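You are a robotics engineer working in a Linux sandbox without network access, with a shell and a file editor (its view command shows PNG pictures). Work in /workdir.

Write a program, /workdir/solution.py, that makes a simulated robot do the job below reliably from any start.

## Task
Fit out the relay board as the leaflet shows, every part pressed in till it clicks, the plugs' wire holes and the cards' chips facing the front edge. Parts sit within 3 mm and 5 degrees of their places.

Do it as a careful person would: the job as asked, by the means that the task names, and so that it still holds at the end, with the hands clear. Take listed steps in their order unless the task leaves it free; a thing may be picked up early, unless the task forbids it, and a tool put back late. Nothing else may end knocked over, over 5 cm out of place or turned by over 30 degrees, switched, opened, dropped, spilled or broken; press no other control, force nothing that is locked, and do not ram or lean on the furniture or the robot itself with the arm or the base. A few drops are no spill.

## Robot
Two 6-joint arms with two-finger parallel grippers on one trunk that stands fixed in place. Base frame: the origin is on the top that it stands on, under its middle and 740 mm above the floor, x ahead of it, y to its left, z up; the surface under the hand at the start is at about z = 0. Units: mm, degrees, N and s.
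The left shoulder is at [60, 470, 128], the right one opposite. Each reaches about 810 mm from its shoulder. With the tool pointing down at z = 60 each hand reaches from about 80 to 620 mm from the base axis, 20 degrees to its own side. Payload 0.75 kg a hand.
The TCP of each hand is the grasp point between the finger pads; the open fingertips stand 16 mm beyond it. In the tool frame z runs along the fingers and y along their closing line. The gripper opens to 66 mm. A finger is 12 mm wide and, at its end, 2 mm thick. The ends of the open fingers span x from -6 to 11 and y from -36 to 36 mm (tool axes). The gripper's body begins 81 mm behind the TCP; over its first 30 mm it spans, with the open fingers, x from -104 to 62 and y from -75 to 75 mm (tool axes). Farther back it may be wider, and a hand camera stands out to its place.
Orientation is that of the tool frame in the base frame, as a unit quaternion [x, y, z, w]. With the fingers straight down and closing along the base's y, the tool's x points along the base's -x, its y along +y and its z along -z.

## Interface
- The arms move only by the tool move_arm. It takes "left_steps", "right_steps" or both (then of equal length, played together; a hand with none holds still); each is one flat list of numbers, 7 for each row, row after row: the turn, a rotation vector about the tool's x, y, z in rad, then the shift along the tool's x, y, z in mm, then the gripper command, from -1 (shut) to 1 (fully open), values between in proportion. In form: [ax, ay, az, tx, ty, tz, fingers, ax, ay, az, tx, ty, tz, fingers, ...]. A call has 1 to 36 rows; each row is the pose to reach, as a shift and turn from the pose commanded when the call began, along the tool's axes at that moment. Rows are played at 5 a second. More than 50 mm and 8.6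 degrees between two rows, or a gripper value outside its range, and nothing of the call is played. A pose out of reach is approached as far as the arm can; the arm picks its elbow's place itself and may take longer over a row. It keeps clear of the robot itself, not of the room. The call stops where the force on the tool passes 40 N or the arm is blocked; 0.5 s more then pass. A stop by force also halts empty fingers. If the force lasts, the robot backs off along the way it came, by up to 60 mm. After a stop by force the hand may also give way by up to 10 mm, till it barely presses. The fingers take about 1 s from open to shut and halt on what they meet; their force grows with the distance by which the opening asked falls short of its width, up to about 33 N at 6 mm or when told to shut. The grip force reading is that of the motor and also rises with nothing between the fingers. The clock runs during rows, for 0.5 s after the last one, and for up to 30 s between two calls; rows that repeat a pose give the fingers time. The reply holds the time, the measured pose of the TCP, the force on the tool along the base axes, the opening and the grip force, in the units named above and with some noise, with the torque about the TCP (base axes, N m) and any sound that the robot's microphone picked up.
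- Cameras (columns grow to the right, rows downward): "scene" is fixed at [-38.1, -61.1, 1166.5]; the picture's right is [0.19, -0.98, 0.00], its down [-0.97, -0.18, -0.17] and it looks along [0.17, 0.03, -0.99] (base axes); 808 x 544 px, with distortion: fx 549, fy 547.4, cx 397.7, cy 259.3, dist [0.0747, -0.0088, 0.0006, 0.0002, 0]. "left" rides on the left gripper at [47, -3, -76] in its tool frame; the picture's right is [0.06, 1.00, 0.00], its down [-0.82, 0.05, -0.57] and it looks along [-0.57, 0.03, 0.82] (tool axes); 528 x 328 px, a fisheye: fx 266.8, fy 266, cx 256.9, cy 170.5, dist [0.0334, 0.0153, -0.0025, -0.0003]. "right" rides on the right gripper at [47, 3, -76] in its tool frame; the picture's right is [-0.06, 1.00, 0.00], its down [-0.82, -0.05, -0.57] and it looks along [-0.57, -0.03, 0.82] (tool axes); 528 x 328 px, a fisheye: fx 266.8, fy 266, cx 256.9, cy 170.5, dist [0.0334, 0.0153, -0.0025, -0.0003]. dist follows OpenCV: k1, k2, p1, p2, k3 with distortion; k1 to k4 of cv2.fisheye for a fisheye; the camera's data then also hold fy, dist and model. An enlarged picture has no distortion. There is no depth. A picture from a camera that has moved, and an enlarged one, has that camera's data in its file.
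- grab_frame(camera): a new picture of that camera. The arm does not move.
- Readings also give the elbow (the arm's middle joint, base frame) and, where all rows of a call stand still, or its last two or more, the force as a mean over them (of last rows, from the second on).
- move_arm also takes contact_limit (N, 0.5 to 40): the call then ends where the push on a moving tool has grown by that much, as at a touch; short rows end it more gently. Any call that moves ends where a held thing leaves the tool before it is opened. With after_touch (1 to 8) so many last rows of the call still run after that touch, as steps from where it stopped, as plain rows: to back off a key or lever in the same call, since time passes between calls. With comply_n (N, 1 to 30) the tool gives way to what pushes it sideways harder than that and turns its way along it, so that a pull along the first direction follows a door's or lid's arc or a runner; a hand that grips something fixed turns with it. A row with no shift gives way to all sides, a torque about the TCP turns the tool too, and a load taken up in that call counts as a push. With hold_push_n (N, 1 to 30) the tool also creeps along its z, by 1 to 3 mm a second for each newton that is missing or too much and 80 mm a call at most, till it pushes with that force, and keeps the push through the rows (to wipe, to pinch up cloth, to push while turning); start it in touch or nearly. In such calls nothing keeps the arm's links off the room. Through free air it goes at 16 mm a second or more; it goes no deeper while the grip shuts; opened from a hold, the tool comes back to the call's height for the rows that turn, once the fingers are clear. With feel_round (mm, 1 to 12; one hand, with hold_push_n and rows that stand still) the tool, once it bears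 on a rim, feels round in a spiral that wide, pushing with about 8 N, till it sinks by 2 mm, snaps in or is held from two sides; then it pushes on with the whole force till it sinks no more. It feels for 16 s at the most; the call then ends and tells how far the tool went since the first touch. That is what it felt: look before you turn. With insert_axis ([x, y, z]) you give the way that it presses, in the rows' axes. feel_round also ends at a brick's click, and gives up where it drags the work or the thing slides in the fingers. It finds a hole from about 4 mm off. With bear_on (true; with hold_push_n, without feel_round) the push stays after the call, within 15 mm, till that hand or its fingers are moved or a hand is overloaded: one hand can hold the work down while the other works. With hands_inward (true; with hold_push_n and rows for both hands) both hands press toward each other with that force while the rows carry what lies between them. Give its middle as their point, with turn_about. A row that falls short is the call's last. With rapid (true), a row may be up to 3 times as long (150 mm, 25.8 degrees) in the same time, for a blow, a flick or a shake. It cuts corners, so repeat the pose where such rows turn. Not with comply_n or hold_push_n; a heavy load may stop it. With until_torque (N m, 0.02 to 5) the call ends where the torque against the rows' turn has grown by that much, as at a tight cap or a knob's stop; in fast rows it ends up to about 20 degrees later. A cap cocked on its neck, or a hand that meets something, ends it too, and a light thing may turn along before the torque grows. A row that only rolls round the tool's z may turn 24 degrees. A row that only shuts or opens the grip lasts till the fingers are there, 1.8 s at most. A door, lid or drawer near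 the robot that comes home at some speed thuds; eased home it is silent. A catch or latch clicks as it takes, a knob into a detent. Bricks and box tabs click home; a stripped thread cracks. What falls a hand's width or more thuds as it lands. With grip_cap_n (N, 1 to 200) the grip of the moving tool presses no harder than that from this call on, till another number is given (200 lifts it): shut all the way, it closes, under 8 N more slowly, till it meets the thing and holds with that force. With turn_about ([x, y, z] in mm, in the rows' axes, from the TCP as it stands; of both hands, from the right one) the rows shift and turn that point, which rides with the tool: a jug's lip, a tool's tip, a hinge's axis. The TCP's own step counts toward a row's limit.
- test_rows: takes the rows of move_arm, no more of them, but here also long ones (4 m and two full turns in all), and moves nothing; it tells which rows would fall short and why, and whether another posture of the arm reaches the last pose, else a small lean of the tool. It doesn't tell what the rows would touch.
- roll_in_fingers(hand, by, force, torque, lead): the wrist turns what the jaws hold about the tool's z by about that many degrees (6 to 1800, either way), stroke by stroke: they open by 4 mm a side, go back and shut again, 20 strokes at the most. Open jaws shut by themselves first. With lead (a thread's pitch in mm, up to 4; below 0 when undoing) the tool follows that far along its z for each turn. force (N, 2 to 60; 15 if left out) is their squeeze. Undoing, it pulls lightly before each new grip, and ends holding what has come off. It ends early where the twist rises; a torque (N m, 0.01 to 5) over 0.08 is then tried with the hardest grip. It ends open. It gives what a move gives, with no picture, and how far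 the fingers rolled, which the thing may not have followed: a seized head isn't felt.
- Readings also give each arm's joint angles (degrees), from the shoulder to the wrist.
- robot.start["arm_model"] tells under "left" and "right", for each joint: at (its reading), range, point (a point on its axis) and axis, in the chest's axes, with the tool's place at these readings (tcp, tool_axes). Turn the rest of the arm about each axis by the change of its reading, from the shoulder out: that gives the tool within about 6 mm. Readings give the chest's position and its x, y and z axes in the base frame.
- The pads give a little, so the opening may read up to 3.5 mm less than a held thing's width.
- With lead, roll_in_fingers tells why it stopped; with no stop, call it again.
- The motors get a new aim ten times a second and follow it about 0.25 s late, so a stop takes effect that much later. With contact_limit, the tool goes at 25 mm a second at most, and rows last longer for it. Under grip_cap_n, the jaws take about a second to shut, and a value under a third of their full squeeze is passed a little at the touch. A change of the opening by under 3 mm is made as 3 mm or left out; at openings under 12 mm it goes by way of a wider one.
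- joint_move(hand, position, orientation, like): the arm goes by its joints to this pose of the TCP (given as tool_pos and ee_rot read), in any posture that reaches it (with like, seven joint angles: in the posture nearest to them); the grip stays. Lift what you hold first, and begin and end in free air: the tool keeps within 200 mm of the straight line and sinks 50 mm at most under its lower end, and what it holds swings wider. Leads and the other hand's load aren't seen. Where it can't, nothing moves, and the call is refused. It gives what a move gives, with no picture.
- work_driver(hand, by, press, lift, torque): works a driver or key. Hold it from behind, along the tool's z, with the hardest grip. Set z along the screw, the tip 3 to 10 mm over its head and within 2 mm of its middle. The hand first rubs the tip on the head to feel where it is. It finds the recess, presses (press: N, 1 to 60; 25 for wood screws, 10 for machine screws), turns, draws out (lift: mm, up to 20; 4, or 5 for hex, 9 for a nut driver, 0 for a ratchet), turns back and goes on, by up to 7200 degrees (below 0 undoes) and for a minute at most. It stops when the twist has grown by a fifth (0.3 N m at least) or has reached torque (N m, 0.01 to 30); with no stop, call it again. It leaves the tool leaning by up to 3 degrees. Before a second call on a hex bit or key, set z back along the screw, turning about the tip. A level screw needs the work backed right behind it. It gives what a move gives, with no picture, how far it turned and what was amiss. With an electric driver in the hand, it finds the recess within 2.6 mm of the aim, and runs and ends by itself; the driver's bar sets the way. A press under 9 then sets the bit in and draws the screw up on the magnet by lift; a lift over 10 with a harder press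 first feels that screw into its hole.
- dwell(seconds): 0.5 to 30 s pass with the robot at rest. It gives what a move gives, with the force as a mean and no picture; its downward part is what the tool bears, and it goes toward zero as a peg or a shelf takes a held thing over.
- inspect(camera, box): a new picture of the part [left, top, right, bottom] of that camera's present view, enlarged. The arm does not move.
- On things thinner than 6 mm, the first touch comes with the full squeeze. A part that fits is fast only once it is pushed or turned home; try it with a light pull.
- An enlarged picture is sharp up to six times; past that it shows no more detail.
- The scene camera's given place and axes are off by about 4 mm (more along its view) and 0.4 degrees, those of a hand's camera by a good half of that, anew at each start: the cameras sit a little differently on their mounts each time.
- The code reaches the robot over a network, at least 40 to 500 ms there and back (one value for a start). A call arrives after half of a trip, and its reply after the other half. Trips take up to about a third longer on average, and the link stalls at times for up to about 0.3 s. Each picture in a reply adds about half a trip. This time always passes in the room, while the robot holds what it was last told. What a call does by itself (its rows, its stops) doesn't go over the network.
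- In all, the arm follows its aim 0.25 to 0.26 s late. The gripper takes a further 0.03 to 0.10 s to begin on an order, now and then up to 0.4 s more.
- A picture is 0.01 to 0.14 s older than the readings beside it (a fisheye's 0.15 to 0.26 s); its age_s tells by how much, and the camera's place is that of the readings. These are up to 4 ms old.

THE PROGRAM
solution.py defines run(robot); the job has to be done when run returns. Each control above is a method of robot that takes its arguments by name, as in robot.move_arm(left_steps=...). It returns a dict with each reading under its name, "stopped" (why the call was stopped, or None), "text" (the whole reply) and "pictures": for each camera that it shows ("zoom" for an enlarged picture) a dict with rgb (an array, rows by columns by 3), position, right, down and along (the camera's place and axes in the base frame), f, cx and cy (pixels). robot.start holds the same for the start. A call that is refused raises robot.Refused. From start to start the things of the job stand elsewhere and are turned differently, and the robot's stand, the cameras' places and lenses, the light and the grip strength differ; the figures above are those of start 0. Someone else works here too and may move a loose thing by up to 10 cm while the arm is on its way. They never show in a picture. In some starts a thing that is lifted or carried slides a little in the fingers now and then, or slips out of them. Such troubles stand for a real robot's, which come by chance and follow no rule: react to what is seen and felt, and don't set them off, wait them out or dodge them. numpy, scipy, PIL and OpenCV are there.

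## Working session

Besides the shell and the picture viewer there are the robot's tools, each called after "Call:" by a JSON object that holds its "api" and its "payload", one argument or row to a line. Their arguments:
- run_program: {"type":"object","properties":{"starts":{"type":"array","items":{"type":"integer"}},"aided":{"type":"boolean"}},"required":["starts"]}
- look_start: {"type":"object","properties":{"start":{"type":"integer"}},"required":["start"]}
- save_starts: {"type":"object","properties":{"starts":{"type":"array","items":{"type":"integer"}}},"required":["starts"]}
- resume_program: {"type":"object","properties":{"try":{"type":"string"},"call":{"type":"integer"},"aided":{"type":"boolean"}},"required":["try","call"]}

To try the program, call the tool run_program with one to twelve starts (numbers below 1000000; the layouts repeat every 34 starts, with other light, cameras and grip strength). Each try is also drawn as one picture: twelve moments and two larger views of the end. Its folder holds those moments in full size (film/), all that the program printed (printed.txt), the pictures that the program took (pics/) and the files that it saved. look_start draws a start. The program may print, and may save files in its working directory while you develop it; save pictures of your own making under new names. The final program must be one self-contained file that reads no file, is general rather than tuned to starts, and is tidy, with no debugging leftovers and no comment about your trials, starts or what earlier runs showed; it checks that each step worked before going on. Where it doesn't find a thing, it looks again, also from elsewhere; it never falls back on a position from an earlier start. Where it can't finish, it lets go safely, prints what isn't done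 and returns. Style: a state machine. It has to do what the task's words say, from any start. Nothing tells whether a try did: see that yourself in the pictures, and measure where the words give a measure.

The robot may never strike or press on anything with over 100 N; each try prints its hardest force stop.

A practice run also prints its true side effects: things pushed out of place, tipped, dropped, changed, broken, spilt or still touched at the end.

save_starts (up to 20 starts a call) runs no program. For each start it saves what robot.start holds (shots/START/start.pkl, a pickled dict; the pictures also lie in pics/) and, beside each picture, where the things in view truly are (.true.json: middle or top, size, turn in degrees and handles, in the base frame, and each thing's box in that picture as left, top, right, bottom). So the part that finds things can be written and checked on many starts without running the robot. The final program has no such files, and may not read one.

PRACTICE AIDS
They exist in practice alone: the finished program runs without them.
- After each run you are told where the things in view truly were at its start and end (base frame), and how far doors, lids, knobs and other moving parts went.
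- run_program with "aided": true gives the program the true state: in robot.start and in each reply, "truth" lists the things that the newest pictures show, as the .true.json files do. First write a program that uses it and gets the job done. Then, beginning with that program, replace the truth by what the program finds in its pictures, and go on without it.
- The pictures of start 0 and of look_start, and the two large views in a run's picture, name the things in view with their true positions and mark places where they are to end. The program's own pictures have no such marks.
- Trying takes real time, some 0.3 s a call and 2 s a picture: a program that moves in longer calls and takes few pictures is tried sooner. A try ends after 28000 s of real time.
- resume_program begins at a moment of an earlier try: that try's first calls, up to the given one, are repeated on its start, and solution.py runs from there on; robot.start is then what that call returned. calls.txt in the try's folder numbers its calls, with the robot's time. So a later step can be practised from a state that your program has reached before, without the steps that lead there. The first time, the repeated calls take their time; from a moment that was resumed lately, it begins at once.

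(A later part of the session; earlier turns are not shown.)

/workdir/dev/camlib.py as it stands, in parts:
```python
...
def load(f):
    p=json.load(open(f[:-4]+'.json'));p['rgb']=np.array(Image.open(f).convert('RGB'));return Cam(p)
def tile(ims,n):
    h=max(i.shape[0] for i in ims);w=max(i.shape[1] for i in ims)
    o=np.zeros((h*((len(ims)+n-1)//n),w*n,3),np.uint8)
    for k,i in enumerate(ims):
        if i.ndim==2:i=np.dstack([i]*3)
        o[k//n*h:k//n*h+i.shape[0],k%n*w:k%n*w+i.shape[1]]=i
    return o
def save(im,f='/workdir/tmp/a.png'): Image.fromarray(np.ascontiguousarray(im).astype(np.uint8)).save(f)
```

Call:
{"api": "run_program", "payload": {
  "starts": [0,8,7,1,35,69],
  "aided": true
}}

```text
start 0: the program ran to its end; ended at 182 s after 148 calls; force stops 0; side effects: none; picture: runs/007_start0/film.png
truly, at the start (base frame, mm): blue relay middle [114.0, 207.0, 17.0], turned -119.0 degrees; orange relay middle [151.0, 316.0, 11.0], turned 10.0 degrees; orange relay middle [259.0, 277.0, 17.0], turned -115.0 degrees; blue relay middle [338.0, 493.0, 17.0], turned -83.0 degrees; pink fuse middle [231.0, 337.0, 7.0], turned 93.0 degrees; green fuse middle [341.0, 260.0, 7.0], turned -127.0 degrees; red fuse middle [66.0, 265.0, 7.0], turned -147.0 degrees; yellow fuse middle [378.0, 450.0, 7.0], turned -65.0 degrees; three-way terminal plug middle [238.0, -156.0, 9.0], turned -134.0 degrees; five-way terminal plug middle [70.0, -305.0, 13.0], turned -129.0 degrees; two-way terminal plug middle [193.0, -173.0, 13.0], turned -86.0 degrees; four-way terminal plug middle [101.0, -214.0, 9.0], turned -161.0 degrees; green control card middle [247.0, -227.0, 23.0], turned -95.0 degrees; blue network card middle [359.0,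 -199.0, 23.0], turned -112.0 degrees; silver converter middle [84.0, -134.0, 10.0], turned -176.0 degrees; heat sink middle [435.0, 399.0, 12.0], turned -33.0 degrees
truly, at the end (base frame, mm): blue relay middle [114.0, 207.0, 17.0], turned -119.0 degrees; orange relay middle [151.0, 316.0, 11.0], turned 10.0 degrees; orange relay middle [259.0, 277.0, 17.0], turned -115.0 degrees; blue relay middle [338.0, 493.0, 17.0], turned -83.0 degrees; pink fuse middle [231.0, 337.0, 7.0], turned 93.0 degrees; green fuse middle [341.0, 260.0, 7.0], turned -127.0 degrees; red fuse middle [66.0, 265.0, 7.0], turned -147.0 degrees; yellow fuse middle [378.0, 450.0, 7.0], turned -65.0 degrees; three-way terminal plug middle [238.0, -156.0, 9.0], turned -134.0 degrees; five-way terminal plug middle [70.0, -305.0, 13.0], turned -129.0 degrees; two-way terminal plug middle [193.0, -173.0, 13.0], turned -86.0 degrees; four-way terminal plug middle [101.0, -214.0, 9.0], turned -161.0 degrees; green control card middle [247.0, -227.0, 23.0], turned -95.0 degrees; blue network card middle [359.0, -199.0, 23.0], turned -112.0 degrees; silver converter middle [84.0, -134.0, 10.0], turned -176.0 degrees; heat sink middle [435.0, 399.0, 12.0], turned -33.0 degrees

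start 8: the program ran to its end; ended at 196 s after 148 calls; force stops 0; side effects: none; picture: runs/007_start8/film.png
truly, at the start (base frame, mm): blue relay middle [250.0, 258.0, 17.0], turned -95.0 degrees; orange relay middle [202.0, 277.0, 17.0], turned -124.0 degrees; orange relay middle [245.0, 399.0, 17.0], turned -78.0 degrees; blue relay middle [404.0, 338.0, 17.0], turned -49.0 degrees; pink fuse middle [317.0, 324.0, 7.0], turned -141.0 degrees; green fuse middle [408.0, 282.0, 7.0], turned -88.0 degrees; red fuse middle [192.0, 361.0, 7.0], turned -157.0 degrees; yellow fuse middle [127.0, 203.0, 7.0], turned 68.0 degrees; three-way terminal plug middle [127.0, -201.0, 13.0], turned -99.0 degrees; five-way terminal plug middle [268.0, -425.0, 9.0], turned -110.0 degrees; two-way terminal plug middle [251.0, -176.0, 13.0], turned -82.0 degrees; four-way terminal plug middle [157.0, -300.0, 13.0], turned -138.0 degrees; green control card middle [370.0, -193.0, 23.0], turned -110.0 degrees; blue network card middle [285.0, -261.0, 5.0], turned 50.0 degrees; silver converter middle [155.0, -122.0, 10.0], turned 53.0 degrees; heat sink middle [357.0, 500.0, 12.0], turned -40.0 degrees
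truly, at the end (base frame, mm): blue relay middle [250.0, 258.0, 17.0], turned -95.0 degrees; orange relay middle [202.0, 277.0, 17.0], turned -124.0 degrees; orange relay middle [245.0, 399.0, 17.0], turned -78.0 degrees; blue relay middle [404.0, 338.0, 17.0], turned -49.0 degrees; pink fuse middle [317.0, 324.0, 7.0], turned -141.0 degrees; green fuse middle [408.0, 282.0, 7.0], turned -88.0 degrees; red fuse middle [192.0, 361.0, 7.0], turned -157.0 degrees; yellow fuse middle [127.0, 203.0, 7.0], turned 68.0 degrees; three-way terminal plug middle [127.0, -201.0, 13.0], turned -99.0 degrees; five-way terminal plug middle [268.0, -425.0, 9.0], turned -110.0 degrees; two-way terminal plug middle [251.0, -176.0, 13.0], turned -82.0 degrees; four-way terminal plug middle [157.0, -300.0, 13.0], turned -138.0 degrees; green control card middle [370.0, -193.0, 23.0], turned -110.0 degrees; blue network card middle [285.0, -261.0, 5.0], turned 50.0 degrees; silver converter middle [155.0, -122.0, 10.0], turned 53.0 degrees; heat sink middle [357.0, 500.0, 12.0], turned -40.0 degrees

start 7: the program ran to its end; ended at 33 s after 26 calls; force stops 0; side effects: none; picture: runs/007_start7/film.png
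truly, at the start (base frame, mm): blue relay middle [161.0, 108.0, 17.0], turned -54.0 degrees; orange relay middle [183.0, 172.0, 17.0], turned -121.0 degrees; orange relay middle [227.0, 240.0, 17.0], turned -97.0 degrees; blue relay middle [332.0, 283.0, 17.0], turned -92.0 degrees; pink fuse middle [338.0, 146.0, 7.0], turned -42.0 degrees; green fuse middle [390.0, 181.0, 7.0], turned 85.0 degrees; red fuse middle [114.0, 3.0, 7.0], turned 157.0 degrees; yellow fuse middle [406.0, 105.0, 7.0], turned -54.0 degrees; three-way terminal plug middle [66.0, -321.0, 13.0], turned -78.0 degrees; five-way terminal plug middle [289.0, -530.0, 9.0], turned -63.0 degrees; two-way terminal plug middle [50.0, -207.0, 13.0], turned -97.0 degrees; four-way terminal plug middle [238.0, -324.0, 13.0], turned -88.0 degrees; green control card middle [228.0, -398.0, 5.0], turned -3.0 degrees; blue network card middle [115.0, -330.0, 23.0], turned -57.0 degrees; silver converter middle [299.0, -327.0, 10.0], turned 7.0 degrees; heat sink middle [170.0, 229.0, 12.0], turned -8.0 degrees
truly, at the end (base frame, mm): blue relay middle [161.0, 108.0, 17.0], turned -54.0 degrees; orange relay middle [183.0, 172.0, 17.0], turned -121.0 degrees; orange relay middle [227.0, 240.0, 17.0], turned -97.0 degrees; blue relay middle [332.0, 283.0, 17.0], turned -92.0 degrees; pink fuse middle [338.0, 146.0, 7.0], turned -42.0 degrees; green fuse middle [390.0, 181.0, 7.0], turned 85.0 degrees; red fuse middle [114.0, 3.0, 7.0], turned 157.0 degrees; yellow fuse middle [406.0, 105.0, 7.0], turned -54.0 degrees; three-way terminal plug middle [66.0, -321.0, 13.0], turned -78.0 degrees; five-way terminal plug middle [289.0, -530.0, 9.0], turned -63.0 degrees; two-way terminal plug middle [50.0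, -207.0, 13.0], turned -97.0 degrees; four-way terminal plug middle [238.0, -324.0, 13.0], turned -88.0 degrees; green control card middle [228.0, -398.0, 5.0], turned -3.0 degrees; blue network card middle [115.0, -330.0, 23.0], turned -57.0 degrees; silver converter middle [299.0, -327.0, 10.0], turned 7.0 degrees; heat sink middle [170.0, 229.0, 12.0], turned -8.0 degrees

start 1: the program ran to its end; ended at 43 s after 32 calls; force stops 1, the hardest at 40 N; side effects: none; picture: runs/007_start1/film.png
truly, at the start (base frame, mm): blue relay middle [197.0, 205.0, 11.0], turned -93.0 degrees; orange relay middle [342.0, 290.0, 17.0], turned -105.0 degrees; orange relay middle [268.0, 278.0, 11.0], turned -111.0 degrees; blue relay middle [260.0, 483.0, 11.0], turned 99.0 degrees; pink fuse middle [14.0, 280.0, 7.0], turned -36.0 degrees; green fuse middle [500.0, 359.0, 7.0], turned 70.0 degrees; red fuse middle [137.0, 364.0, 7.0], turned 131.0 degrees; yellow fuse middle [412.0, 290.0, 7.0], turned 166.0 degrees; three-way terminal plug middle [132.0, -172.0, 9.0], turned -122.0 degrees; five-way terminal plug middle [139.0, -322.0, 9.0], turned -85.0 degrees; two-way terminal plug middle [202.0, -205.0, 13.0], turned -88.0 degrees; four-way terminal plug middle [229.0, -329.0, 13.0], turned -136.0 degrees; green control card middle [329.0, -272.0, 23.0], turned -106.0 degrees; blue network card middle [302.0, -356.0, 5.0], turned 132.0 degrees; silver converter middle [394.0, -282.0, 10.0], turned -10.0 degrees; heat sink middle [308.0, 368.0, 12.0], turned 109.0 degrees
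truly, at the end (base frame, mm): blue relay middle [197.0, 205.0, 11.0], turned -93.0 degrees; orange relay middle [342.0, 290.0, 17.0], turned -105.0 degrees; orange relay middle [268.0, 278.0, 11.0], turned -111.0 degrees; blue relay middle [260.0, 483.0, 11.0], turned 99.0 degrees; pink fuse middle [14.0, 280.0, 7.0], turned -36.0 degrees; green fuse middle [500.0, 359.0, 7.0], turned 70.0 degrees; red fuse middle [137.0, 364.0, 7.0], turned 131.0 degrees; yellow fuse middle [412.0, 290.0, 7.0], turned 166.0 degrees; three-way terminal plug middle [132.0, -172.0, 9.0], turned -122.0 degrees; five-way terminal plug middle [139.0, -322.0, 9.0], turned -85.0 degrees; two-way terminal plug middle [202.0, -205.0, 13.0], turned -88.0 degrees; four-way terminal plug middle [229.0, -329.0, 13.0], turned -136.0 degrees; green control card middle [329.0, -272.0, 23.0], turned -106.0 degrees; blue network card middle [302.0, -356.0, 5.0], turned 132.0 degrees; silver converter middle [394.0, -282.0, 10.0], turned -10.0 degrees; heat sink middle [402.0, 365.0, 12.0], turned 105.0 degrees

start 35: the program ran to its end; ended at 52 s after 41 calls; force stops 0; side effects: none; picture: runs/007_start35/film.png
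truly, at the start (base frame, mm): blue relay middle [197.0, 205.0, 11.0], turned -93.0 degrees; orange relay middle [342.0, 290.0, 17.0], turned -105.0 degrees; orange relay middle [268.0, 278.0, 11.0], turned -111.0 degrees; blue relay middle [260.0, 483.0, 11.0], turned 99.0 degrees; pink fuse middle [14.0, 280.0, 7.0], turned -36.0 degrees; green fuse middle [500.0, 359.0, 7.0], turned 70.0 degrees; red fuse middle [137.0, 364.0, 7.0], turned 131.0 degrees; yellow fuse middle [412.0, 290.0, 7.0], turned 166.0 degrees; three-way terminal plug middle [132.0, -172.0, 9.0], turned -122.0 degrees; five-way terminal plug middle [139.0, -322.0, 9.0], turned -85.0 degrees; two-way terminal plug middle [202.0, -205.0, 13.0], turned -88.0 degrees; four-way terminal plug middle [229.0, -329.0, 13.0], turned -136.0 degrees; green control card middle [329.0, -272.0, 23.0], turned -106.0 degrees; blue network card middle [302.0, -356.0, 5.0], turned 132.0 degrees; silver converter middle [394.0, -282.0, 10.0], turned -10.0 degrees; heat sink middle [308.0, 368.0, 12.0], turned 109.0 degrees
truly, at the end (base frame, mm): blue relay middle [197.0, 205.0, 11.0], turned -93.0 degrees; orange relay middle [342.0, 290.0, 17.0], turned -105.0 degrees; orange relay middle [268.0, 278.0, 11.0], turned -111.0 degrees; blue relay middle [260.0, 483.0, 11.0], turned 99.0 degrees; pink fuse middle [14.0, 280.0, 7.0], turned -36.0 degrees; green fuse middle [500.0, 359.0, 7.0], turned 70.0 degrees; red fuse middle [137.0, 364.0, 7.0], turned 131.0 degrees; yellow fuse middle [412.0, 290.0, 7.0], turned 166.0 degrees; three-way terminal plug middle [132.0, -172.0, 9.0], turned -122.0 degrees; five-way terminal plug middle [139.0, -322.0, 9.0], turned -85.0 degrees; two-way terminal plug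 middle [202.0, -205.0, 13.0], turned -88.0 degrees; four-way terminal plug middle [229.0, -329.0, 13.0], turned -136.0 degrees; green control card middle [329.0, -272.0, 23.0], turned -106.0 degrees; blue network card middle [302.0, -356.0, 5.0], turned 132.0 degrees; silver converter middle [394.0, -282.0, 10.0], turned -10.0 degrees; heat sink middle [308.0, 368.0, 12.0], turned 109.0 degrees

start 69: the program ran to its end; ended at 43 s after 37 calls; force stops 0; side effects: none; picture: runs/007_start69/film.png
truly, at the start (base frame, mm): blue relay middle [197.0, 205.0, 11.0], turned -93.0 degrees; orange relay middle [342.0, 290.0, 17.0], turned -105.0 degrees; orange relay middle [268.0, 278.0, 11.0], turned -111.0 degrees; blue relay middle [260.0, 483.0, 11.0], turned 99.0 degrees; pink fuse middle [14.0, 280.0, 7.0], turned -36.0 degrees; green fuse middle [500.0, 359.0, 7.0], turned 70.0 degrees; red fuse middle [137.0, 364.0, 7.0], turned 131.0 degrees; yellow fuse middle [412.0, 290.0, 7.0], turned 166.0 degrees; three-way terminal plug middle [132.0, -172.0, 9.0], turned -122.0 degrees; five-way terminal plug middle [139.0, -322.0, 9.0], turned -85.0 degrees; two-way terminal plug middle [202.0, -205.0, 13.0], turned -88.0 degrees; four-way terminal plug middle [229.0, -329.0, 13.0], turned -136.0 degrees; green control card middle [329.0, -272.0, 23.0], turned -106.0 degrees; blue network card middle [302.0, -356.0, 5.0], turned 132.0 degrees; silver converter middle [394.0, -282.0, 10.0], turned -10.0 degrees; heat sink middle [308.0, 368.0, 12.0], turned 109.0 degrees
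truly, at the end (base frame, mm): blue relay middle [197.0, 205.0, 11.0], turned -93.0 degrees; orange relay middle [342.0, 290.0, 17.0], turned -105.0 degrees; orange relay middle [268.0, 278.0, 11.0], turned -111.0 degrees; blue relay middle [260.0, 483.0, 11.0], turned 99.0 degrees; pink fuse middle [14.0, 280.0, 7.0], turned -36.0 degrees; green fuse middle [500.0, 359.0, 7.0], turned 70.0 degrees; red fuse middle [137.0, 364.0, 7.0], turned 131.0 degrees; yellow fuse middle [412.0, 290.0, 7.0], turned 166.0 degrees; three-way terminal plug middle [132.0, -172.0, 9.0], turned -122.0 degrees; five-way terminal plug middle [139.0, -322.0, 9.0], turned -85.0 degrees; two-way terminal plug middle [202.0, -205.0, 13.0], turned -88.0 degrees; four-way terminal plug middle [229.0, -329.0, 13.0], turned -136.0 degrees; green control card middle [329.0, -272.0, 23.0], turned -106.0 degrees; blue network card middle [302.0, -356.0, 5.0], turned 132.0 degrees; silver converter middle [394.0, -282.0, 10.0], turned -10.0 degrees; heat sink middle [308.0, 368.0, 12.0], turned 109.0 degrees
refused [377, -8, 30] 0 25 it found no way there; nothing moved
refused [377, -8, 30] -60 -15 it found no way there; nothing moved
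```

```bash
cd /workdir; cat > dev/t7.py <<'EOF'
import sys;sys.path.insert(0,'dev')
from camlib import *
def G(s):return pickle.load(open(f'runs/007_start{s}/log.pkl','rb'))
L=G(1)
for i,e in enumerate(L):
    if e['kind']=='jm' and e['r']['stopped']:print(i,e['p'],L[i-1].get('p'),e['r']['text'][:200],e['r']['left_tool_pos'],e['r']['left_joint angles'],L[i-1]['r']['left_joint angles'],e['r']['left_contact_force'])
for e in L:
    if e['kind']=='zoom':print(e['what'],[t['centre'] for t in e['truth'] if 'heat' in t['name']],end=';')
g=lambda im:(255*(im/255)**.6)
Z=[e['pic']['rgb'] for e in G(7) if e['kind']=='zoom']
save(g(tile([z[:,150:700] for z in Z[::2]],3)),'tmp/a.png')
save(tile([e['pic']['rgb'] for e in L if e['kind']=='zoom'],4),'tmp/b.png')
save(tile([cv2.resize(e['pic']['rgb'],(400,400)) for e in G(35) if e['kind']=='zoom'],4),'tmp/c.png')
save(g(tile([cv2.resize(e['pic']['rgb'],(440,440)) for e in G(69) if e['kind']=='zoom'],4)),'tmp/d.png')
EOF
python3 dev/t7.py
```

```text
21 [431.49061149 285.14044476  77.49888628] [412. 290. 160.] clock: 30.9
left_tool_pos: [424.3, 285.9, 100.1]
left_ee_rot: [0.079, 0.989, 0.029, -0.117]
left_contact_force: [11.8, -5.9, -0.4]
left_moment: [0.03, 0.22, 0.0]
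left_width: 66.0
left_grip_force: 0.2
 [424.3, 285.9, 100.1] [26.0, 22.4, 0.0, 84.9, 1.8, 86.6, 16.4] [27.2, 9.6, 0.0, 93.8, 0.0, 78.9, 26.7] [11.8, -5.9, -0.4]
[342.0, 290.0, 17.0] [[308.0, 368.0, 12.0]];[268.0, 278.0, 11.0] [[308.0, 368.0, 12.0]];[268.0, 278.0, 11.0] [[308.0, 368.0, 12.0]];[268.0, 278.0, 11.0] [[308.0, 368.0, 12.0]];[412.0, 290.0, 7.0] [[308.0, 368.0, 12.0]];[412.0, 290.0, 7.0] [[308.0, 368.0, 12.0]];[412.0, 290.0, 7.0] [[308.0, 368.0, 12.0]];[308.0, 368.0, 12.0] [[381.0, 366.0, 12.0]];[308.0, 368.0, 12.0] [[402.0, 365.0, 12.0]];[308.0, 368.0, 12.0] [[402.0, 365.0, 12.0]];
```

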